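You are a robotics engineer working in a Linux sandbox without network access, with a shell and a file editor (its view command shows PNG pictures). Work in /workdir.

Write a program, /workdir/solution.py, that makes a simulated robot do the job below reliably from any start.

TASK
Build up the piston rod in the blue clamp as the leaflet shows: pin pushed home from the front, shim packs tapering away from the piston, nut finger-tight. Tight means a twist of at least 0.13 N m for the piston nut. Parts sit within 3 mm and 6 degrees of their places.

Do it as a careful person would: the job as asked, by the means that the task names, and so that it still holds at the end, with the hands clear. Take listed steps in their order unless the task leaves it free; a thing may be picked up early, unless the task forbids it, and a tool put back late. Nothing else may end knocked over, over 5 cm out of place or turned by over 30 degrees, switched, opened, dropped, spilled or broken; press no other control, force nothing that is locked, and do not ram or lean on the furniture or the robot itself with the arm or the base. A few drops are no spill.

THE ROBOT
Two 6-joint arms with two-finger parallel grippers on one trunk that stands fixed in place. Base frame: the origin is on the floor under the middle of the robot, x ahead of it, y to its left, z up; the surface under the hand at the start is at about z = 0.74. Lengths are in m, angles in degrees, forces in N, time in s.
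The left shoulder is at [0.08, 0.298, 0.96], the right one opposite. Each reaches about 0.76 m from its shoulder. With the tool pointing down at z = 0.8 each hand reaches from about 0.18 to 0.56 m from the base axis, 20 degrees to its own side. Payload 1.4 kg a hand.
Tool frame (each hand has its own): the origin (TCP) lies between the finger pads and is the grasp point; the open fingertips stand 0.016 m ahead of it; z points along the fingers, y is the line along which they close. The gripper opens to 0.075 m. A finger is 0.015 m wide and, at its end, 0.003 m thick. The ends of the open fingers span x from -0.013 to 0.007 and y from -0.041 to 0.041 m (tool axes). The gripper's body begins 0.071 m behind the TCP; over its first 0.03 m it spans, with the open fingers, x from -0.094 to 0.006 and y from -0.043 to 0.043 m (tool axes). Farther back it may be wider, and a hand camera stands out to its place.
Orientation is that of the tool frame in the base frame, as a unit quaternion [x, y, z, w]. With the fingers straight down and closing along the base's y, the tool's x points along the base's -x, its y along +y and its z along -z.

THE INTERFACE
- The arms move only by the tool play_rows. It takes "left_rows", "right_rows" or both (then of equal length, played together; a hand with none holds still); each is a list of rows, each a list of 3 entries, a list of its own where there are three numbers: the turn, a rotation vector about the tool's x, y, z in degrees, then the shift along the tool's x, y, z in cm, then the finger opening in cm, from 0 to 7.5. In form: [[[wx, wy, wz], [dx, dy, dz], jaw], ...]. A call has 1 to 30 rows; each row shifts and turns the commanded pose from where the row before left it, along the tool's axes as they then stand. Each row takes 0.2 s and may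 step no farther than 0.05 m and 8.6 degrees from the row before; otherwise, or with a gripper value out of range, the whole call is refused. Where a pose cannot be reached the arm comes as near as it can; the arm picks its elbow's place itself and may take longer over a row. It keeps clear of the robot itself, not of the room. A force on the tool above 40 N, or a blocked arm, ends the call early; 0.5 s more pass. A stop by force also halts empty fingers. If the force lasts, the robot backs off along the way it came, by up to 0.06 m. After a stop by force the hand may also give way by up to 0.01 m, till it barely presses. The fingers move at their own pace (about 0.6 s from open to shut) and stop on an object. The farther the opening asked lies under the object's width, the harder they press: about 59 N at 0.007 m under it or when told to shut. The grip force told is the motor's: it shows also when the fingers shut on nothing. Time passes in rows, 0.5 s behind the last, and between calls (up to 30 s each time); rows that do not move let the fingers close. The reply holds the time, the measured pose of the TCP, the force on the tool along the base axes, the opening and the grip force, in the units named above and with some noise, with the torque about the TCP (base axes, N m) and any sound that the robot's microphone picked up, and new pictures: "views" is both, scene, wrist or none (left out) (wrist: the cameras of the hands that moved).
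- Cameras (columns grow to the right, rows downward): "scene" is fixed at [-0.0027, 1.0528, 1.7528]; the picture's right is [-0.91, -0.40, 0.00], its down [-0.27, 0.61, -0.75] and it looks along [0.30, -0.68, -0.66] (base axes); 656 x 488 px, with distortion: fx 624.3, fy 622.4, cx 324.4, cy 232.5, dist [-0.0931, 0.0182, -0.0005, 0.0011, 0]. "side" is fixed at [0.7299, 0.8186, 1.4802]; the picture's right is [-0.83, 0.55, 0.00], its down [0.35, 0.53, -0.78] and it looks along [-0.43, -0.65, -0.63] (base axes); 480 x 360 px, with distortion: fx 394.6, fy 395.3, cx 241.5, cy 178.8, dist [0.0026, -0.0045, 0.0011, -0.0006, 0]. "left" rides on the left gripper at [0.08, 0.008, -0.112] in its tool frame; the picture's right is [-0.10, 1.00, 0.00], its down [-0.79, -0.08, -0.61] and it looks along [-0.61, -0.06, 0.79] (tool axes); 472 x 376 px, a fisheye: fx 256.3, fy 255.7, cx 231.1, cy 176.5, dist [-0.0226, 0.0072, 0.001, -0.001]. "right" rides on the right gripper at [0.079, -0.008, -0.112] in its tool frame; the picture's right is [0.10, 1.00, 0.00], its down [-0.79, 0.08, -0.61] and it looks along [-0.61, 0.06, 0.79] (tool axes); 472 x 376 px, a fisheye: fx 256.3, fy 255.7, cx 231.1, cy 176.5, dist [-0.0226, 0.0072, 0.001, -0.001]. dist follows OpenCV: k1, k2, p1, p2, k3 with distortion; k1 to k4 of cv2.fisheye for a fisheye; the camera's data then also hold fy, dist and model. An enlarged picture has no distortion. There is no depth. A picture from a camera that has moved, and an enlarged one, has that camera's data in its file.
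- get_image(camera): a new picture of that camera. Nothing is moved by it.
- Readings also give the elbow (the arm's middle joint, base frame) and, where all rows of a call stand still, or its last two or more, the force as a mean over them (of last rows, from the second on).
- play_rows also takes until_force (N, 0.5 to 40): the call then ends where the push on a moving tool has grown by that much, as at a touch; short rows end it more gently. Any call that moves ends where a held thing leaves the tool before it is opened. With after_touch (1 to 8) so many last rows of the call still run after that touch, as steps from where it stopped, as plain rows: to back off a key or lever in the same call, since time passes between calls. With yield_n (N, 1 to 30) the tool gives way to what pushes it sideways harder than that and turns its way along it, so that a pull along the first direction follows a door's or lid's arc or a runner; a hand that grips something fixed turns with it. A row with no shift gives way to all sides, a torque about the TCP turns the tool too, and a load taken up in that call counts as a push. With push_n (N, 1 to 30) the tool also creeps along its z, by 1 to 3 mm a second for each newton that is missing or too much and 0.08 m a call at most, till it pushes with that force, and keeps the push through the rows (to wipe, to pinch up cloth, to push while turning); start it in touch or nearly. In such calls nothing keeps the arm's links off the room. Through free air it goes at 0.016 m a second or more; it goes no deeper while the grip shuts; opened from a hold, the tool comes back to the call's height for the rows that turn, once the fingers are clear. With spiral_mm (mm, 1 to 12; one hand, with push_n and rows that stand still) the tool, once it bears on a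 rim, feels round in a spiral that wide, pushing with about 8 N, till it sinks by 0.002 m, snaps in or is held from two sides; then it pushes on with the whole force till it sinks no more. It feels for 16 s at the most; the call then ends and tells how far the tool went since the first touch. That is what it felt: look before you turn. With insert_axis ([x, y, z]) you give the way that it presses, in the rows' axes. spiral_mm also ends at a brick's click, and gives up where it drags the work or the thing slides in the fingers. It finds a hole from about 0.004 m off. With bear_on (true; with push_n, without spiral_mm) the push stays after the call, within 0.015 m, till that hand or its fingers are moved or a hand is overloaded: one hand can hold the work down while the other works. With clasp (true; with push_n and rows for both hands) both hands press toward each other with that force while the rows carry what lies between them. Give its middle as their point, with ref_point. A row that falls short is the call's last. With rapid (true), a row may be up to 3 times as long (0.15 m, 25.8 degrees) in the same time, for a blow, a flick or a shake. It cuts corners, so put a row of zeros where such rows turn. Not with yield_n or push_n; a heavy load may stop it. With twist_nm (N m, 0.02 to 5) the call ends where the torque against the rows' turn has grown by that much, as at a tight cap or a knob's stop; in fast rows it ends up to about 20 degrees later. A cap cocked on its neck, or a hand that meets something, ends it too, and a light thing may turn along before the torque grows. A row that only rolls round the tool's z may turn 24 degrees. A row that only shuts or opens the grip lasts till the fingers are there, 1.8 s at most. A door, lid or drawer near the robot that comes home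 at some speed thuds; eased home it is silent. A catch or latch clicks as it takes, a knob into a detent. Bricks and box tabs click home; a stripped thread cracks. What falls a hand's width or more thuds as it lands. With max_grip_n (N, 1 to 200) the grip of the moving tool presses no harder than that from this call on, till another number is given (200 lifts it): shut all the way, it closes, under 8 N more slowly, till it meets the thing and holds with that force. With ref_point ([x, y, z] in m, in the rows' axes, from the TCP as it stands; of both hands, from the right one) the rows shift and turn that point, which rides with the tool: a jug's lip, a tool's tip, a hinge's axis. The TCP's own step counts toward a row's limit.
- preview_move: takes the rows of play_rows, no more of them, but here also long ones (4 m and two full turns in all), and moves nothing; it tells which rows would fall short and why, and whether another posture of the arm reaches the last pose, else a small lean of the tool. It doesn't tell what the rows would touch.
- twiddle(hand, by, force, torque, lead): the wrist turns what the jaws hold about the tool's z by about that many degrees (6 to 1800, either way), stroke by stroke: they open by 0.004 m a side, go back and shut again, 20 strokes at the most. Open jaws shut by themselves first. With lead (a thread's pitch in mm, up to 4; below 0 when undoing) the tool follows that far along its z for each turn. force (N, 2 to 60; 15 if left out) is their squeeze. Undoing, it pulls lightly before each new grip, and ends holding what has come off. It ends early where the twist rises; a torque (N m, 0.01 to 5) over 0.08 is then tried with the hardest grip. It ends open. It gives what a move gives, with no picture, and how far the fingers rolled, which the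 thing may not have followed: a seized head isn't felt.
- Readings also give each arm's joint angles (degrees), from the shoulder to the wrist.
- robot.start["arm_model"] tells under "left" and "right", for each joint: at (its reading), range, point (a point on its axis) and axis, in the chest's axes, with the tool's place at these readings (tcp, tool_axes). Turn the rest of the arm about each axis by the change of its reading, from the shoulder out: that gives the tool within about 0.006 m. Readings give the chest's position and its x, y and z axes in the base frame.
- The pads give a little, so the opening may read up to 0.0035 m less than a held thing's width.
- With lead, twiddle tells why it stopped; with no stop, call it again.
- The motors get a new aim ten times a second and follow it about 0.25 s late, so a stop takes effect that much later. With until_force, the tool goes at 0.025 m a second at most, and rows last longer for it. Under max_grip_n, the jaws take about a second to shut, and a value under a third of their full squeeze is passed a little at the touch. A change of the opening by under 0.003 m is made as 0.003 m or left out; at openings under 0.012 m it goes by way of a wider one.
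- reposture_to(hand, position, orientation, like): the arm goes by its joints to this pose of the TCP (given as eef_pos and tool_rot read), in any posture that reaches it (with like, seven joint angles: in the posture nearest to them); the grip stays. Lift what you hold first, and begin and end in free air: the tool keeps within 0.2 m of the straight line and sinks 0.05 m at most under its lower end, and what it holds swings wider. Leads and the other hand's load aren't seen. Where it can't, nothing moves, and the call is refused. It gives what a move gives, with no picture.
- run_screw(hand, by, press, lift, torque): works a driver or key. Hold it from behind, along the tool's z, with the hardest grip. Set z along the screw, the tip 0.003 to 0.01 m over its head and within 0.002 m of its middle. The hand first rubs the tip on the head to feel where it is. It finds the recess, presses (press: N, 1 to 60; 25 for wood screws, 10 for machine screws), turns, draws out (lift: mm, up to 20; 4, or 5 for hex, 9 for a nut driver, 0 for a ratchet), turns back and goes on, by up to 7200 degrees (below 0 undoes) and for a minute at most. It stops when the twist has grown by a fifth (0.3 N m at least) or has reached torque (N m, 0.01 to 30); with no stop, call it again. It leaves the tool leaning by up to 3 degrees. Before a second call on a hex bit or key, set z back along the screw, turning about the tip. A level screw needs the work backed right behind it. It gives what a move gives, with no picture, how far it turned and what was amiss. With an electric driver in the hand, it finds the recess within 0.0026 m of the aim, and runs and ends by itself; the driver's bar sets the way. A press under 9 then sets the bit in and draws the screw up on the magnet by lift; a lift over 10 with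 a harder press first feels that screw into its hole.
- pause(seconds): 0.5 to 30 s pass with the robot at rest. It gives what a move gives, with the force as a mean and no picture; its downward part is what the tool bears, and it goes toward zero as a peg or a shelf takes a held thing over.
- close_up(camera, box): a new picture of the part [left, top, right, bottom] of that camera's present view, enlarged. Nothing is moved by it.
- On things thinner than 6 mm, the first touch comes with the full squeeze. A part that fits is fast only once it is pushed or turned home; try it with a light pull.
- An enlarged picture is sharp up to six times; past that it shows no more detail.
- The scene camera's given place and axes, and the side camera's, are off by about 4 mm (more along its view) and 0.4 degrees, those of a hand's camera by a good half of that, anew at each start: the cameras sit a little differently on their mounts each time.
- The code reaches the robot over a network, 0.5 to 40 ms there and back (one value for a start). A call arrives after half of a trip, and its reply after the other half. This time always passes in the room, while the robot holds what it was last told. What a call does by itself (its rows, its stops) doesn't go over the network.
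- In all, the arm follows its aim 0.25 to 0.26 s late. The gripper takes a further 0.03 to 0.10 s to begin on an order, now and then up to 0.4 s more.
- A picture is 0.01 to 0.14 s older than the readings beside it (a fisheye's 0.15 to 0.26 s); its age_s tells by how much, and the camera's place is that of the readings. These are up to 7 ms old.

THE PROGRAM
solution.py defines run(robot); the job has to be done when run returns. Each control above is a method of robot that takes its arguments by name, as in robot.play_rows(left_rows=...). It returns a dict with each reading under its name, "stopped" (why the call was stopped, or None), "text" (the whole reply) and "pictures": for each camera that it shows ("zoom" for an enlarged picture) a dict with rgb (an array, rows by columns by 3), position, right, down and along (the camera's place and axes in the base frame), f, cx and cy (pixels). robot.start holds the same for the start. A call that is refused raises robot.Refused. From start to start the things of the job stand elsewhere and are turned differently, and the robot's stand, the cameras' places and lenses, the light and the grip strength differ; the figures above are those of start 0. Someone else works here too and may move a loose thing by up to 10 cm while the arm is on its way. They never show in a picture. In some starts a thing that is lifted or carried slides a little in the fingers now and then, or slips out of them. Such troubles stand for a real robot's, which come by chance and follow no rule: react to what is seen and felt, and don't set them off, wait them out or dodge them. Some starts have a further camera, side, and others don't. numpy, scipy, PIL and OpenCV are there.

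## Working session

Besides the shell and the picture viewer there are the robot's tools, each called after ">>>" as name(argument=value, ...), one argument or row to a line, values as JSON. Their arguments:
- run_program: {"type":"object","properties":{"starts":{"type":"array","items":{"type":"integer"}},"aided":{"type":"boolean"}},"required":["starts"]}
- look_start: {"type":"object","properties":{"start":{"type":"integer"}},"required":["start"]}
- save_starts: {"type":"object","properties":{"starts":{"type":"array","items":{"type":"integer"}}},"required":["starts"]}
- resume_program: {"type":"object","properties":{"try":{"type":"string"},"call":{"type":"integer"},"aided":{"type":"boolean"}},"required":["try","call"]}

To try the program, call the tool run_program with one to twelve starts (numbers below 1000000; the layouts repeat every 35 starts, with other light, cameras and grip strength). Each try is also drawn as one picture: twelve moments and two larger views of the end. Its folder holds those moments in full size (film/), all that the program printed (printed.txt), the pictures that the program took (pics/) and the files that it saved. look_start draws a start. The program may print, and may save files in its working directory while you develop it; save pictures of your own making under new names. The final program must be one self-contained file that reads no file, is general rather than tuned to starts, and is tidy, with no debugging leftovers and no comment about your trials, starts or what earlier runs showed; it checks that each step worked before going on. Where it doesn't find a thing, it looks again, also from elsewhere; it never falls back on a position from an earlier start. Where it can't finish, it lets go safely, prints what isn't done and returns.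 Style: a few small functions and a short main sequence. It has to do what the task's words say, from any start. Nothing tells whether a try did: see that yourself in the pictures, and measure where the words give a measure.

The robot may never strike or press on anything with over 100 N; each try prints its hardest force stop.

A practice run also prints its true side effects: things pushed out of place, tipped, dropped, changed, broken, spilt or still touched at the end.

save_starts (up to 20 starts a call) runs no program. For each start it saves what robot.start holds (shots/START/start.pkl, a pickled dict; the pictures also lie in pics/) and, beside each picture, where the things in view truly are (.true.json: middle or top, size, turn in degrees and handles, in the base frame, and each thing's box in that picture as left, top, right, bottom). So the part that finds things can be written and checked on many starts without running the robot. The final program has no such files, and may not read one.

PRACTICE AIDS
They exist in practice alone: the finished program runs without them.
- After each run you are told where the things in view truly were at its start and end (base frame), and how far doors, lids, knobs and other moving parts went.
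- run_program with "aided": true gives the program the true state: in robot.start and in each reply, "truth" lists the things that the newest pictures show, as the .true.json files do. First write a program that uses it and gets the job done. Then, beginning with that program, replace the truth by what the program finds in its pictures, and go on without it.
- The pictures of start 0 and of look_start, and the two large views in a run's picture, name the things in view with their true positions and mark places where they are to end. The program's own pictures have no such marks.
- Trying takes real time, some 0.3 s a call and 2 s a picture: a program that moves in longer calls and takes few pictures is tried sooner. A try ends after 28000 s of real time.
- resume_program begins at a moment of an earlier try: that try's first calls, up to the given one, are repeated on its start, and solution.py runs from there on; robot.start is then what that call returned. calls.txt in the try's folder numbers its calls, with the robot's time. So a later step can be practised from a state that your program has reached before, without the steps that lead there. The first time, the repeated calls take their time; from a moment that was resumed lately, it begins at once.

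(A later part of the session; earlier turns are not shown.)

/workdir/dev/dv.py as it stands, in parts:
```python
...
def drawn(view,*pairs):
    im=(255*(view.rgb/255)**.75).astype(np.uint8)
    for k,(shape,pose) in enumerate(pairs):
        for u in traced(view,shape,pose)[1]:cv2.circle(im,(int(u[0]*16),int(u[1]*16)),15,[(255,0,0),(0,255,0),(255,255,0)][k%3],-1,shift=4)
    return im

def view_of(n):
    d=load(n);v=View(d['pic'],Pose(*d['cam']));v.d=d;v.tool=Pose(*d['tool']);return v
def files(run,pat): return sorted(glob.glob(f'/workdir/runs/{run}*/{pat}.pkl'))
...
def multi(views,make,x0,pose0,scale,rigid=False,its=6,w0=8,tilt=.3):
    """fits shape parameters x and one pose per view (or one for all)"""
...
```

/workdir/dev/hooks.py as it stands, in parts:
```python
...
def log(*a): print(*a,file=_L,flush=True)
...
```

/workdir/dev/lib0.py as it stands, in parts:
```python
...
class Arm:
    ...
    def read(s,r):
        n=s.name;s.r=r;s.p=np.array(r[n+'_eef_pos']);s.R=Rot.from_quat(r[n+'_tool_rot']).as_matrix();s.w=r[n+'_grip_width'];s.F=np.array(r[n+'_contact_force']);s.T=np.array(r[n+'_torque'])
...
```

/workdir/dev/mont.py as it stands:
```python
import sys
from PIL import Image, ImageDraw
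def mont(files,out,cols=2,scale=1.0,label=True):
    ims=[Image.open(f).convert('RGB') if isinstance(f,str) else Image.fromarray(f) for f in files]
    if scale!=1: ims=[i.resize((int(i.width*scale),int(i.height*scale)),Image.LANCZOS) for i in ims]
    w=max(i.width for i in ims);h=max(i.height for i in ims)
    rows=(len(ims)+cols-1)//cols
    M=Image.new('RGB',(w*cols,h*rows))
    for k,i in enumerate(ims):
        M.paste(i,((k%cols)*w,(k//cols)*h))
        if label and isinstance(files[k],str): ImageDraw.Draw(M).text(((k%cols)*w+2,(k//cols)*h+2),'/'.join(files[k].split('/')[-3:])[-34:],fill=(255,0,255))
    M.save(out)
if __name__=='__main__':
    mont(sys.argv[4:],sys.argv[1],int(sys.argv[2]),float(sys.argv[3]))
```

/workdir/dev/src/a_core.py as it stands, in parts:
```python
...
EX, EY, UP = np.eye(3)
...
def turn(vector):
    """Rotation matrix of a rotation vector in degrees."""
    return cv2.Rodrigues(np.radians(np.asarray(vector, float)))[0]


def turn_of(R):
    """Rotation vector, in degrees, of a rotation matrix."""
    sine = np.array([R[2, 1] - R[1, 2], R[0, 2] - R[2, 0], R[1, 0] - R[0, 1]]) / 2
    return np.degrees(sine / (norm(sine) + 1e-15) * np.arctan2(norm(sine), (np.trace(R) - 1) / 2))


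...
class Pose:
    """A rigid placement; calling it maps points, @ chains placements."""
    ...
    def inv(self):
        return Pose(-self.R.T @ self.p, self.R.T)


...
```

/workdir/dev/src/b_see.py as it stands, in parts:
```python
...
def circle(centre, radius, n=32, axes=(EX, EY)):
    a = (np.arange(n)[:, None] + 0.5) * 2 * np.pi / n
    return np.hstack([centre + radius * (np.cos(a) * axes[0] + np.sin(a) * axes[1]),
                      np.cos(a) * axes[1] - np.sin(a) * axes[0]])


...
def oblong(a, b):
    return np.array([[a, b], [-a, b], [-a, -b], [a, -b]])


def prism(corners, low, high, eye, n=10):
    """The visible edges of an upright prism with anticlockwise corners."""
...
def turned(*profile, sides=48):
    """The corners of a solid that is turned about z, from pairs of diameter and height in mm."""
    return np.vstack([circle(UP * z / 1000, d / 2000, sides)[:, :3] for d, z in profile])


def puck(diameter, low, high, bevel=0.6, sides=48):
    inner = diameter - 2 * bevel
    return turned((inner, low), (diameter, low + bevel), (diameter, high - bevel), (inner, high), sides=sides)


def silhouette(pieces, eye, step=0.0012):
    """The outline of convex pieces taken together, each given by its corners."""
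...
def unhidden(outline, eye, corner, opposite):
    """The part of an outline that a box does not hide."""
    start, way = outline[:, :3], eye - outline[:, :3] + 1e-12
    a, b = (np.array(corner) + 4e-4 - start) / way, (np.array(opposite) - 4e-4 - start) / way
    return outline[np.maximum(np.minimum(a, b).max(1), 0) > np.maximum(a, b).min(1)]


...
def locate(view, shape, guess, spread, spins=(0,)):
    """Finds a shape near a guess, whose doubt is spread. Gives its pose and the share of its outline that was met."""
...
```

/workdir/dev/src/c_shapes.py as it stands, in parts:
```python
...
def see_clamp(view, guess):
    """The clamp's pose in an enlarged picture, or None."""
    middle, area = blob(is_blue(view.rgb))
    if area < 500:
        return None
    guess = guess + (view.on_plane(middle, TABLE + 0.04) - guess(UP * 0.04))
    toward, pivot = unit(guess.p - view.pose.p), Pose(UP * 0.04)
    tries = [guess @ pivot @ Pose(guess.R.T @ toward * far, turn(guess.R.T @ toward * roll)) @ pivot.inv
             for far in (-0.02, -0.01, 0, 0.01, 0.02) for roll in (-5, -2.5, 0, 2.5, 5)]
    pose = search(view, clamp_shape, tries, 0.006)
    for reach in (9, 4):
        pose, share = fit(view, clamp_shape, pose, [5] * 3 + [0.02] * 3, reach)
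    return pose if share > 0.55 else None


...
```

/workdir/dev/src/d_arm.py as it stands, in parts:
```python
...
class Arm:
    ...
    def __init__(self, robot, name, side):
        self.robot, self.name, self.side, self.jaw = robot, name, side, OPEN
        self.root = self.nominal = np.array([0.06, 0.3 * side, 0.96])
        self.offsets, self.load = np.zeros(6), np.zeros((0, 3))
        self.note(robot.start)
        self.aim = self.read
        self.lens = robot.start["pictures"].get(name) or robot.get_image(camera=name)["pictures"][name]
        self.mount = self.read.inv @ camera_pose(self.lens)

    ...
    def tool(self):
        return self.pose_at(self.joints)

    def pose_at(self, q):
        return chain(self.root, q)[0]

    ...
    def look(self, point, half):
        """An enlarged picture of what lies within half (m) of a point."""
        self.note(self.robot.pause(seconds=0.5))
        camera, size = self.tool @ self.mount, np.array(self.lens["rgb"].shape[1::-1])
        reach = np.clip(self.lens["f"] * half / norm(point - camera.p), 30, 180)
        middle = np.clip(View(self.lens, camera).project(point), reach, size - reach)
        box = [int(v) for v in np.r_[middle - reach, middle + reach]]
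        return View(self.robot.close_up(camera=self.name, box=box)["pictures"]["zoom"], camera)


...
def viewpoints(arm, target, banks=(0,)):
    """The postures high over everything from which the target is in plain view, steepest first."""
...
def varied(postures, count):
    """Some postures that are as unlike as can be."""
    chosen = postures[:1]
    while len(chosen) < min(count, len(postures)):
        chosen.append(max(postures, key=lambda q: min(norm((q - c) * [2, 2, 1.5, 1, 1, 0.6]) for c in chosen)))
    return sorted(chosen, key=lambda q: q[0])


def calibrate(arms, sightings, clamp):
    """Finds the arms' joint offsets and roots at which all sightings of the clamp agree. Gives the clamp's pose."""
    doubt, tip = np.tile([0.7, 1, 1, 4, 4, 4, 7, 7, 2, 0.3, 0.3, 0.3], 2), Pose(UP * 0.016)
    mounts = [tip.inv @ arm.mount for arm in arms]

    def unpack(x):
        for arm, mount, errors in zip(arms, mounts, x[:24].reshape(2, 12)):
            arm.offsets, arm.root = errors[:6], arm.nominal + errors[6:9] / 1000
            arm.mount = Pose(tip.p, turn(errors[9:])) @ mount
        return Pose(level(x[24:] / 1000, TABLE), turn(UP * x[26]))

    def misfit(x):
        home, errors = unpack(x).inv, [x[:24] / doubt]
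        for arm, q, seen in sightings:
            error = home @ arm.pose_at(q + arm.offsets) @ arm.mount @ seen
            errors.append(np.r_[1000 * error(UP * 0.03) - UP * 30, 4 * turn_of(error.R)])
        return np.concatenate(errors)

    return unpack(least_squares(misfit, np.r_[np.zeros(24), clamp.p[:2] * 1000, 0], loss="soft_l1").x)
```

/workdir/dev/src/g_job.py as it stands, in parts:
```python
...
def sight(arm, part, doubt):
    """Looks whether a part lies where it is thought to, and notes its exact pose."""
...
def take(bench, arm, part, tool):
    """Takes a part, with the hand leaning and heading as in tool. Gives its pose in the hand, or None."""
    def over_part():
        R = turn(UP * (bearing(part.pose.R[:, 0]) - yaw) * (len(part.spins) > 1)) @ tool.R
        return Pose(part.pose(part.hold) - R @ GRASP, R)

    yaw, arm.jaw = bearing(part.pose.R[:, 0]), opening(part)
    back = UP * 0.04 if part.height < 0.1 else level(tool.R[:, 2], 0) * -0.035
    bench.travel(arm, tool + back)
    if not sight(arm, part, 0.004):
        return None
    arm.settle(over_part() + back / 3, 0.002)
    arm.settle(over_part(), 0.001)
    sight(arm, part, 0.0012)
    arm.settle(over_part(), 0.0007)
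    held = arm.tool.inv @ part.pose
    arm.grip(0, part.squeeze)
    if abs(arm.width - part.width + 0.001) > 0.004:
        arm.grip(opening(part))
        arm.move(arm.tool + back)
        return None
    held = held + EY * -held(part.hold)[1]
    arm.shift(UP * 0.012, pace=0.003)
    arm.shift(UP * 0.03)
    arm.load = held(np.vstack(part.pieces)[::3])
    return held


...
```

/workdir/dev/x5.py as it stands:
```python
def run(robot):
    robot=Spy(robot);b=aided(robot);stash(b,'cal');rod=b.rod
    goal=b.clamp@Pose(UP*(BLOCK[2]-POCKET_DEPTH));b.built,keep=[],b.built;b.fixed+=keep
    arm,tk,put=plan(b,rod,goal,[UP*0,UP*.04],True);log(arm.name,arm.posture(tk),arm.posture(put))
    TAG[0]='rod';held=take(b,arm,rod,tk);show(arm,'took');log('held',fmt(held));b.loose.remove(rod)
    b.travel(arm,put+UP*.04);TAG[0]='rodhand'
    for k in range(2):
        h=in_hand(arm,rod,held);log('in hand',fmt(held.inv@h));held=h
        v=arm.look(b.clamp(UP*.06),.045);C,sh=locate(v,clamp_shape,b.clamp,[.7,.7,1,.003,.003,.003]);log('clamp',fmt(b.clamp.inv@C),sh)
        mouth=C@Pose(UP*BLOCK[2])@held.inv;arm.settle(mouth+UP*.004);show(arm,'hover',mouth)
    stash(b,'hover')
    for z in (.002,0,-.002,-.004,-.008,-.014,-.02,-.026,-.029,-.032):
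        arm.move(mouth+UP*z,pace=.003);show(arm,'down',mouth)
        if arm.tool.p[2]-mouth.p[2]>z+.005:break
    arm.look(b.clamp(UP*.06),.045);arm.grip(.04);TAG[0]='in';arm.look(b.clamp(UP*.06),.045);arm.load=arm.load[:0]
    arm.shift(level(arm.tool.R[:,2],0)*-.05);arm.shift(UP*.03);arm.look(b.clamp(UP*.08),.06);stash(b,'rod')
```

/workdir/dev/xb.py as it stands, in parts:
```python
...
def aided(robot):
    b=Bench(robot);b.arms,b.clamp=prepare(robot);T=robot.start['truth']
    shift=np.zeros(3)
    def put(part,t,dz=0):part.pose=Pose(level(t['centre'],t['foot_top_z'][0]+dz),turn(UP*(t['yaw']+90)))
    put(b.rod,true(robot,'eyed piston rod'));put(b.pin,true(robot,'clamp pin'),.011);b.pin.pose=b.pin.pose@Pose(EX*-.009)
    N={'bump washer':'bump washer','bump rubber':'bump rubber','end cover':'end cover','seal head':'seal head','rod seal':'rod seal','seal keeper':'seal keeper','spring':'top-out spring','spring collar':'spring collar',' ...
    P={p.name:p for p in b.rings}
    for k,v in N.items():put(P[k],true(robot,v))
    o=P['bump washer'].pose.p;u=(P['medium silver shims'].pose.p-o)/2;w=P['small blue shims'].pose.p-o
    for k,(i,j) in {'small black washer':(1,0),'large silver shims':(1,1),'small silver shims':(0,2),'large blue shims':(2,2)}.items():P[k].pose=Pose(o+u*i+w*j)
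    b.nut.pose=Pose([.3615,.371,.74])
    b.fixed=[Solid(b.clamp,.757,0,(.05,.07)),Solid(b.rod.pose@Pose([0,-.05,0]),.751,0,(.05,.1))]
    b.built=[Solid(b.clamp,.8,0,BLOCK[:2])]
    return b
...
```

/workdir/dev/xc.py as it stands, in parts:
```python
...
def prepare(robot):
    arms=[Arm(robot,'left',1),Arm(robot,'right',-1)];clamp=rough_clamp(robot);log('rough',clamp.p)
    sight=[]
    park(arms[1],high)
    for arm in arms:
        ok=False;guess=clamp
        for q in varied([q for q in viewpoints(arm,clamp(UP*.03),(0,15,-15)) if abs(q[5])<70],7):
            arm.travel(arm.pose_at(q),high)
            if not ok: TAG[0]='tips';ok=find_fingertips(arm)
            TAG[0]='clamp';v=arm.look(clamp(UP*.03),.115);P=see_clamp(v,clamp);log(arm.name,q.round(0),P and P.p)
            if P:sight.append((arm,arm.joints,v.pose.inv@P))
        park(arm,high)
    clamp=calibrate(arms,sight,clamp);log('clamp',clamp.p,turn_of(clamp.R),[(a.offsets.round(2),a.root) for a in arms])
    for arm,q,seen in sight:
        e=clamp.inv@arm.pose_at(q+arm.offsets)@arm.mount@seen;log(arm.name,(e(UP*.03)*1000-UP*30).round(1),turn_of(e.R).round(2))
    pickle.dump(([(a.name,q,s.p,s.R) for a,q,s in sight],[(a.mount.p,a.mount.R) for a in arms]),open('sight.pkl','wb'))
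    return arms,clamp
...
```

```bash
cd /workdir; cut -c1-190 runs/012_start0/log.txt | tail -36; ls runs/012_start0/*.jpg | xargs -n1 basename | tr '\n' ' '
```

```text
rough [0.472 0.073 0.74 ]
left [-50. -12.  97.  71.  17. -66.] [0.4788 0.0693 0.7412]
left [-29.   1.  91.  68.  -0.  46.] [0.4824 0.0756 0.743 ]
left [-29. -43. 125.  61.   0.  25.] [0.4817 0.0737 0.7456]
left [-21. -18. 103.  68.  -8. -18.] [0.4815 0.0733 0.7442]
left [-20.  22.  68.  77.  -9. -38.] [0.4807 0.0732 0.7425]
left [ -2.  -5.  91.  77. -23.  20.] [0.4834 0.0767 0.7426]
left [  8. -26. 115.  68. -31.  26.] [0.4836 0.0784 0.7434]
right [  5.  16.  76.  78.  37. -49.] None
right [  6. -18.  98.  76.  31. -25.] None
right [37. -1. 88. 64.  7. 20.] [0.4748 0.0529 0.7187]
right [ 38. -34. 110.  67.   2. -28.] None
right [ 53.  29.  54.  79. -12. -13.] [0.4868 0.0475 0.7348]
right [ 64.  13.  72.  75. -22.  15.] [0.4919 0.0465 0.7361]
right [ 66.  -4.  99.  58. -23.  38.] [0.4923 0.0484 0.7309]
clamp [0.4869 0.0883 0.74  ] [0.     0.     0.7267] [(array([ 1.12,  0.09, -0.11,  0.95,  0.42,  0.49]), array([0.0653, 0.3001, 0.9597])), (array([-0.15,  0.61, -0.67, -2.98,  2.28, -2.1 ]),
left [ 0.7 -0.4 -0.1] [0.08 0.18 0.  ]
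left [-0.   1.1  0.2] [-0.21  0.2  -0.04]
left [ 0.3 -0.4  0.8] [-0.08  0.1  -0.07]
left [-0.1  0.   0.2] [-0.02  0.04 -0.04]
left [-1.3 -0.2  0.3] [ 0.03  0.01 -0.03]
left [-0.2  0.  -0.7] [-0.06 -0.13  0.07]
left [ 0.2  0.2 -0.7] [ 0.11 -0.06  0.05]
right [-0.9  1.  -0.8] [0.13 0.03 0.04]
right [ 1.6 -1.9  0. ] [ 0.18 -0.09 -0.07]
right [-0.1 -0.1  0.3] [ 0.03 -0.05  0.05]
right [-0.   0.4  0.1] [-0.06 -0.03  0.03]
STASH cal call 49
left [ 32.0886  35.379  108.7695   0.9765 -48.4044  47.0171] [-29.2819  22.7104 129.8174 -29.1252   8.3811  -5.4903]
#52 took left t 59.3 p [0.4834 0.4726 0.8263] F [ 0.2 -0.8  0.2] T [-0.04, 0.03, 0.02] w 0.0322 0.0
004_tips.jpg 006_clamp.jpg 009_clamp.jpg 012_clamp.jpg 015_clamp.jpg 018_clamp.jpg 021_clamp.jpg 024_clamp.jpg 028_tips.jpg 030_clamp.jpg 033_clamp.jpg 036_clamp.jpg 039_clamp.jpg 042_clamp.jpg 045_clamp.jpg 048_clamp.jpg 052_rod.jpg 
```

```bash
cd /workdir; python3 dev/mont.py tmp/m.jpg 4 .55 runs/012_start0/{052_rod,030_clamp,033_clamp,039_clamp}.jpg
```

```text
(no output)
```

View /workdir/tmp/m.jpg

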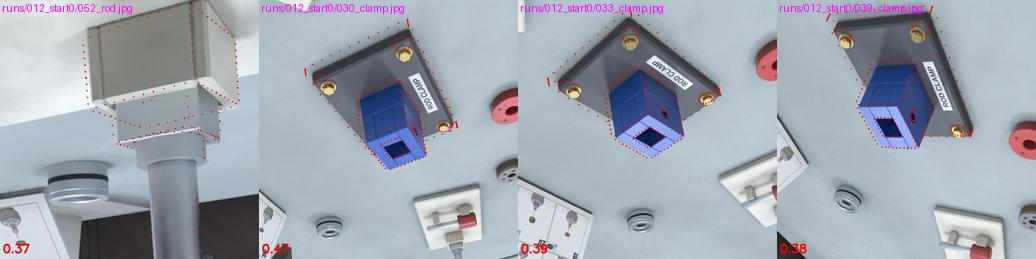

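```bash
cd /workdir/dev; python3 - <<'E'
s=open('src/d_arm.py').read()
s=s.replace('''    doubt, tip = np.tile([0.7, 1, 1, 4, 4, 4, 7, 7, 2, 0.3, 0.3, 0.3], 2), Pose(UP * 0.016)
    mounts = [tip.inv @ arm.mount for arm in arms]
''','''    doubt = np.tile([0.7, 1, 1, 4, 4, 4, 7, 7, 2, 0.3, 0.3, 0.3], 2)
''').replace('''        for arm, mount, errors in zip(arms, mounts, x[:24].reshape(2, 12)):
            arm.offsets, arm.root = errors[:6], arm.nominal + errors[6:9] / 1000
            arm.mount = Pose(tip.p, turn(errors[9:])) @ mount
''','''        for arm, errors in zip(arms, x[:24].reshape(2, 12)):
            arm.offsets, arm.root, arm.skew = errors[:6], arm.nominal + errors[6:9] / 1000, Pose(R=turn(errors[9:]))
''').replace("arm.pose_at(q + arm.offsets) @ arm.mount @ seen","arm.pose_at(q + arm.offsets) @ arm.skew @ arm.mount @ seen").replace("camera, size = self.tool @ self.mount,","camera, size = self.tool @ self.skew @ self.mount,").replace("self.offsets, self.load = np.zeros(6), np.zeros((0, 3))","self.offsets, self.skew, self.load = np.zeros(6), Pose(), np.zeros((0, 3))")
s=s.replace("    return sorted(chosen, key=lambda q: q[0])","    return chosen")
open('src/d_arm.py','w').write(s)
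s=open('src/c_shapes.py').read()
s=s.replace("for far in (-0.02, -0.01, 0, 0.01, 0.02) for roll","for far in np.linspace(-0.036, 0.036, 7) for roll")
open('src/c_shapes.py','w').write(s)
s=open('xc.py').read()
s=s.replace("if P:sight.append((arm,arm.joints,v.pose.inv@P))","if P:sight.append((arm,arm.joints-arm.offsets,v.pose.inv@P));clamp=calibrate(arms,sight,clamp)").replace("@arm.mount@seen","@arm.skew@arm.mount@seen").replace("for q in varied([q for q in viewpoints(arm,clamp(UP*.03),(0,15,-15)) if abs(q[5])<70],7):","for q in varied([q for q in viewpoints(arm,clamp(UP*.03),(0,15,-15)) if abs(q[5])<70],8):").replace(";log(arm.name,q.round(0),P and P.p)",";P or log(arm.name,q.round(0),'failed')")
s=s.replace('''    for arm,q,seen in sight:
        e=clamp.inv@arm.pose_at(q+arm.offsets)@arm.skew@arm.mount@seen;log(arm.name,(e(UP*.03)*1000-UP*30).round(1),turn_of(e.R).round(2))
''','''    E=[clamp.inv@arm.pose_at(q+arm.offsets)@arm.skew@arm.mount@seen for arm,q,seen in sight];log('cal worst',np.max([abs(np.r_[e(UP*.03)*1000-UP*30,turn_of(e.R)]) for e in E],0).round(2))
''')
open('xc.py','w').write(s)
s=open('src/g_job.py').read().replace("sight(arm, part, 0.004)","sight(arm, part, 0.006)")
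open('src/g_job.py','w').write(s)
s=open('xb.py').read().replace("    b.fixed=[","    for p in b.loose:p.pose=Pose(p.pose.p+(np.array([.003,.004,0]) if p.pose.p[1]>-.05 else [.004,.004,0])+np.cross(UP*.012,p.pose.p-[.48,.08,0]),p.pose.R)\n    b.fixed=[")
open('xb.py','w').write(s)
E
python3 build.py xc.py xb.py x5.py
```

```text
(no output)
```

>>> run_program(
  starts=[0],
  aided=true,
)

```text
start 0: the program ran to its end; ended at 119 s after 107 calls; force stops 0; side effects: none; picture: runs/013_start0/film.png
truly, at the start (base frame, m): eyed piston rod middle [0.516, 0.453, 0.852], turned -101.0 degrees; clamp pin middle [0.497, 0.355, 0.772], turned -101.0 degrees; bump washer middle [0.486, -0.106, 0.763], turned -54.0 degrees; bump rubber middle [0.287, 0.233, 0.755], turned -47.0 degrees; end cover middle [0.366, 0.159, 0.746], turned 50.0 degrees; seal head middle [0.673, 0.283, 0.751], turned 22.0 degrees; rod seal middle [0.314, 0.071, 0.744], turned -46.0 degrees; seal keeper middle [0.411, -0.249, 0.763], turned -54.0 degrees; top-out spring middle [0.327, 0.471, 0.755], turned 113.0 degrees; spring collar middle [0.311, 0.351, 0.744], turned -98.0 degrees; stop plate middle [0.512, -0.265, 0.764], turned -54.0 degrees; small shim pack middle [0.528, -0.164, 0.763], turned -54.0 degrees; large shim pack middle [0.454, -0.307, 0.763], turned -54.0 degrees; banded piston middle [0.388, 0.3, 0.747], turned 71.0 degrees; large shim pack middle [0.47, -0.206, 0.763], turned -54.0 degrees; medium shim pack middle [0.369, -0.19, 0.763], turned -54.0 degrees
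truly, at the end (base frame, m): eyed piston rod middle [0.48, 0.08, 0.876], turned -90.0 degrees; clamp pin middle [0.49, 0.352, 0.772], turned -98.0 degrees; bump washer middle [0.486, -0.106, 0.763], turned -54.0 degrees; bump rubber middle [0.287, 0.233, 0.755], turned -47.0 degrees; end cover middle [0.366, 0.159, 0.746], turned 50.0 degrees; seal head middle [0.673, 0.283, 0.751], turned 22.0 degrees; rod seal middle [0.314, 0.071, 0.744], turned -46.0 degrees; seal keeper middle [0.411, -0.249, 0.763], turned -54.0 degrees; top-out spring middle [0.327, 0.471, 0.755], turned 113.0 degrees; spring collar middle [0.311, 0.351, 0.744], turned -98.0 degrees; stop plate middle [0.512, -0.265, 0.764], turned -54.0 degrees; small shim pack middle [0.528, -0.164, 0.763], turned -54.0 degrees; large shim pack middle [0.454, -0.307, 0.763], turned -54.0 degrees; banded piston middle [0.388, 0.3, 0.747], turned 71.0 degrees; large shim pack middle [0.47, -0.206, 0.763], turned -54.0 degrees; medium shim pack middle [0.369, -0.19, 0.763], turned -54.0 degrees
```

```bash
cd /workdir; cut -c1-190 runs/013_start0/log.txt | tail -36; python3 dev/mont.py tmp/m.jpg 4 .55 runs/013_start0/*_{rod,rodhand,in}.jpg
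```

```text
rough [0.472 0.073 0.74 ]
clamp [0.4867 0.0876 0.74  ] [0.     0.     0.7232] [(array([ 1.15,  0.15, -0.14,  0.86,  0.39,  0.43]), array([0.065 , 0.3001, 0.9596])), (array([-0.18,  0.45, -0.45, -3.09,  2.24, -2.22]),
cal worst [2.66 1.92 1.46 0.43 0.28 0.34]
STASH cal call 55
left [ 32.705   35.6394 108.1534   1.9075 -48.7543  47.7843] [-29.3701  22.7683 129.6947 -29.0536   8.4519  -5.5375]
#69 took left t 85.8 p [0.4988 0.4698 0.8445] F [ 0.3 -0.1 -4.1] T [0.09, 0.0, -0.01] w 0.0134 59.1
held [58.1  1.3 45.3][ -20.6 -120.8   13. ]
in hand [ 1.4 -1.8  1.3][-0.3  2.  -0.3]
clamp [3.8 1.2 0.8][0.6 0.5 0.2] 0.7181818181818181
#82 hover left t 98.0 p [0.4801 0.0903 0.876 ] err [-0.6 -1.   3.4] rot [ 0.2  0.2 -0.1] F [ 0.2 -0.3 -3.3] T [0.0, 0.0, -0.03] w 0.0134 58.8
in hand [ 0.5 -0.3 -0.4][0.4 0.6 0.2]
clamp [ 4.2 -0.1  1.7][-0.  -0.5  0.2] 0.7281553398058253
#88 hover left t 101.8 p [0.4776 0.0924 0.8774] err [0.1 0.2 3.9] rot [0.1 0.3 0.1] F [ 0.3 -1.1 -3.2] T [0.04, 0.05, -0.02] w 0.0134 59.0
STASH hover call 88
#89 down left t 102.5 p [0.4773 0.0923 0.8771] err [-0.2  0.1  3.6] rot [0.1 0.3 0.1] F [-0.2 -0.5 -3. ] T [-0.02, 0.03, -0.05] w 0.0134 59.1
#90 down left t 103.5 p [0.4775 0.0921 0.8773] err [ 0.  -0.1  3.8] rot [-0.2 -0.  -0. ] F [ 0.6 -0.2 -1.9] T [0.09, 0.04, -0.02] w 0.0134 59.5
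#91 down left t 104.4 p [0.4788 0.092  0.8735] err [ 1.3 -0.2 -0. ] rot [-0.3 -0.4 -0.1] F [-0.7  0.5 -0.8] T [0.02, 0.06, -0.03] w 0.0134 58.7
#92 down left t 105.3 p [0.4776 0.0922 0.869 ] err [ 0.1  0.  -4.4] rot [-0.4 -0.5 -0.1] F [ 1.7  1.1 -1.3] T [0.02, 0.03, 0.01] w 0.0134 59.2
#93 down left t 106.2 p [0.4777 0.0917 0.8672] err [ 0.2 -0.5 -6.3] rot [-0.3 -0.3  0.3] F [ 0.1  1.  -3.2] T [0.0, -0.03, -0.05] w 0.0134 59.1
#94 down left t 107.4 p [0.4781 0.0919 0.861 ] err [  0.6  -0.3 -12.4] rot [-0.3 -0.5  0.2] F [ 0.9 -0.3 -2.2] T [-0.02, 0.02, 0.01] w 0.0134 59.0
#95 down left t 108.5 p [0.4786 0.0919 0.8567] err [  1.1  -0.3 -16.8] rot [-0.3 -0.9  0.1] F [-4.2  1.4  1.1] T [0.12, 0.29, 0.05] w 0.0134 59.4
#96 down left t 109.8 p [0.4793 0.0915 0.8493] err [  1.8  -0.7 -24.2] rot [-0.4 -0.7  0.2] F [ 1.2  0.  -2.5] T [-0.06, -0.05, -0.05] w 0.0134 58.8
#97 down left t 110.7 p [0.479  0.0912 0.8473] err [  1.5  -1.  -26.2] rot [-0.3 -0.5  0.1] F [ 0.4 -0.4 -2. ] T [-0.02, -0.05, -0.02] w 0.0134 59.2
#98 down left t 111.9 p [0.4793 0.091  0.8459] err [  1.8  -1.2 -27.6] rot [-0.4 -0.6  0.2] F [-0.8  0.2 -0.3] T [0.05, 0.02, 0.01] w 0.0134 59.5
STASH rod call 107Traceback (most recent call last):
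  File "/workdir/dev/mont.py", line 14, in <module>
    mont(sys.argv[4:],sys.argv[1],int(sys.argv[2]),float(sys.argv[3]))
    ~~~~^^^^^^^^^^^^^^^^^^^^^^^^^^^^^^^^^^^^^^^^^^^^^^^^^^^^^^^^^^^^^^
  File "/workdir/dev/mont.py", line 4, in mont
    ims=[Image.open(f).convert('RGB') if isinstance(f,str) else Image.fromarray(f) for f in files]
         ~~~~~~~~~~^^^
    fp = builtins.open(filename, "rb")
FileNotFoundError: [Errno 2] No such file or directory: 'runs/013_start0/*_in.jpg'
```

View /workdir/tmp/m.jpg

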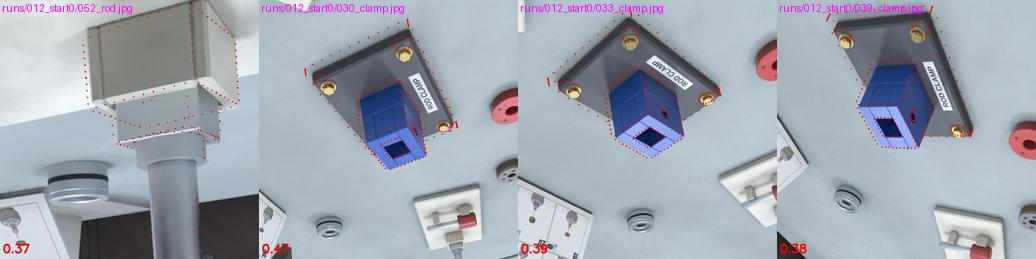

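```bash
cd /workdir; python3 dev/mont.py tmp/m.jpg 3 .75 runs/013_start0/*_{rod,rodhand}.jpg; cd dev; python3 - <<'E'
from dv import *
for f in files('013','*_rod'):
    v=view_of(f);print(f[-12:],v.tool.p,v.d['point'],v.d['w'])
E
```

```text
/058_rod.pkl [0.4818 0.4758 0.8232] [0.5145 0.4574 0.775 ] 0.0322
/064_rod.pkl [0.5065 0.4719 0.8223] [0.5127 0.4683 0.7739] 0.0322
```

View /workdir/tmp/m.jpg

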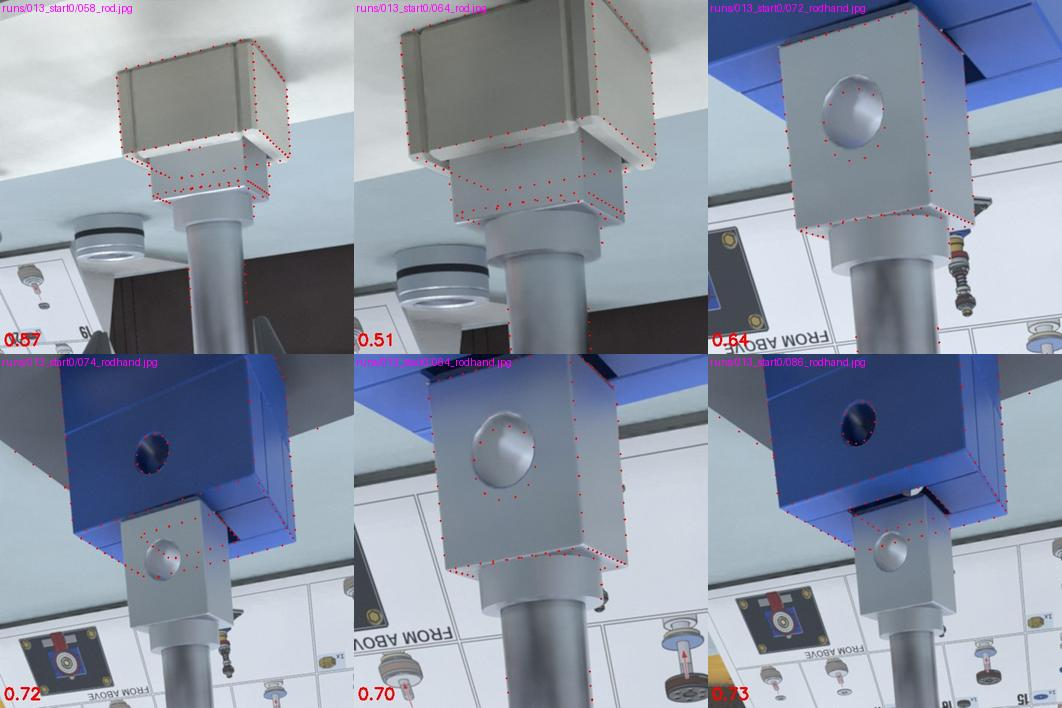

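```bash
cd /workdir/dev; cat > t_rod.py <<'E'
from dv import *
def foot(x):
    def f(eye):
        neck=silhouette([puck(x[0],28,x[1],.3),turned((14,x[1]),(14,70))],eye,.0025)
        o=np.vstack([prism(oblong(.01,.012),0,.028,eye),circle([np.sign(eye[0])*.01,0,x[2]/1000],x[3]/1000,12,(EY,UP)),neck[neck[:,2]<.055]])
        o=unhidden(o,eye,[-.007,-.007,.028],[.007,.007,.044])
        if len(x)==4:return o
        s=np.array(x[4:7])/1000
        return np.vstack([unhidden(o,eye,-s,s),prism(oblong(*s[:2]),x[7]/1000,s[2],eye)])
    return f
ims=[]
V=[view_of(f) for f in files('013','0[78][24]_rodhand') if f[-15:-12] in('072','084')];x0=[20,34,12,5.2];P=[]
for v in V:
    p,sh=locate(v,foot(x0),Pose(v.d['point']-UP*.025),[2,2,2,.002,.002,.002]);P.append(p)
x,q,r=multi(V,foot,x0,P,[1,1,1,.5],w0=8,its=8,tilt=2);print(x,r)
ims+=[drawn(v,(foot(x),a)) for v,a in zip(V,q)]
V=[view_of(f) for f in files('010','*_rod[0-3]')+files('013','*_rod')];x0=list(x)+[14.5,16.5,16.5,-2];P=[]
for i,v in enumerate(V):
    p,sh=locate(v,foot(x0),Pose([.506,.474,.752] if i<4 else [.5127,.4683,.751],turn(UP*-10)),[.7,.7,3,.003,.003,.003]);P.append(p)
x,q,r=multi(V,foot,x0,P,[1e-3]*4+[2]*4,w0=10,its=10,tilt=1);print(x,r,[(a.p.round(4),turn_of(a.R).round(1)) for a in q])
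ims+=[drawn(v,(foot(x),a)) for v,a in zip(V,q)]
mont([i[::-1,::-1] for i in ims],'../tmp/m.jpg',4,.58)
E
python3 t_rod.py
```

```text
[20.2235 33.5461 12.274   5.2621] 0.22096498355565833
[20.2235 33.5461 12.274   5.2621 15.0397 16.3825 17.0789 -1.7295] 0.19799562107871557 [(array([0.505 , 0.4773, 0.7509]), array([ 1.2,  0.9, -9.4])), (array([0.5062, 0.4758, 0.7509]), array([ 0.7,  0.4, -7.5])), (array([0.5061, 0.4762, 0.7503]), array([ 0.2,  1.2, -9.5])), (array([0.5088, 0.4746, 0.7498]), array([ 0.9, -0.8, -9.5])), (array([0.5153, 0.4672, 0.7494]), array([ 1.8,  1. , -9.5])), (array([0.5164, 0.4672, 0.7494]), array([ 1.9,  0.9, -9.5]))]
```

View /workdir/tmp/m.jpg

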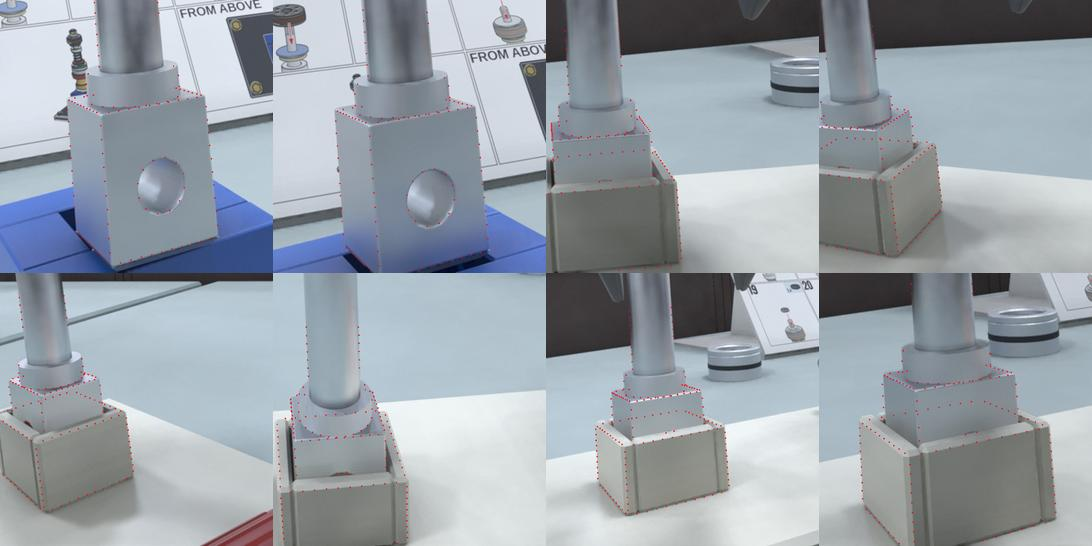

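```bash
cd /workdir; ls dev dev/src; wc -l dev/src/*.py dev/*.py
```

```text
dev:
build.py
bund.py
cal1.pkl
cal1.py
cal2.py
clamps.json
dv.py
e1.py
e2.py
e3.py
fitc.py
grip.py
hooks.py
kin.py
lay.py
lib0.py
mont.py
ortho.py
pk.py
src
t_cal.py
t_dims.py
t_rod.py
t_rod2.py
t_tips.py
truth.py
x1.py
x2.py
x3.py
x4.py
x5.py
xb.py
xc.py

dev/src:
a_core.py
b_see.py
c_shapes.py
d_arm.py
e_parts.py
g_job.py
  105 dev/src/a_core.py
  199 dev/src/b_see.py
   72 dev/src/c_shapes.py
  215 dev/src/d_arm.py
   97 dev/src/e_parts.py
   93 dev/src/g_job.py
    5 dev/build.py
   54 dev/bund.py
   14 dev/cal1.py
   20 dev/cal2.py
   38 dev/dv.py
   29 dev/e1.py
   38 dev/e2.py
   49 dev/e3.py
   22 dev/fitc.py
   17 dev/grip.py
   39 dev/hooks.py
   37 dev/kin.py
   23 dev/lay.py
   82 dev/lib0.py
   14 dev/mont.py
   12 dev/ortho.py
    7 dev/pk.py
   30 dev/t_cal.py
   18 dev/t_dims.py
   22 dev/t_rod.py
   20 dev/t_rod2.py
   34 dev/t_tips.py
    7 dev/truth.py
   34 dev/x1.py
   19 dev/x2.py
   28 dev/x3.py
   16 dev/x4.py
   16 dev/x5.py
   51 dev/xb.py
   41 dev/xc.py
 1617 total
```

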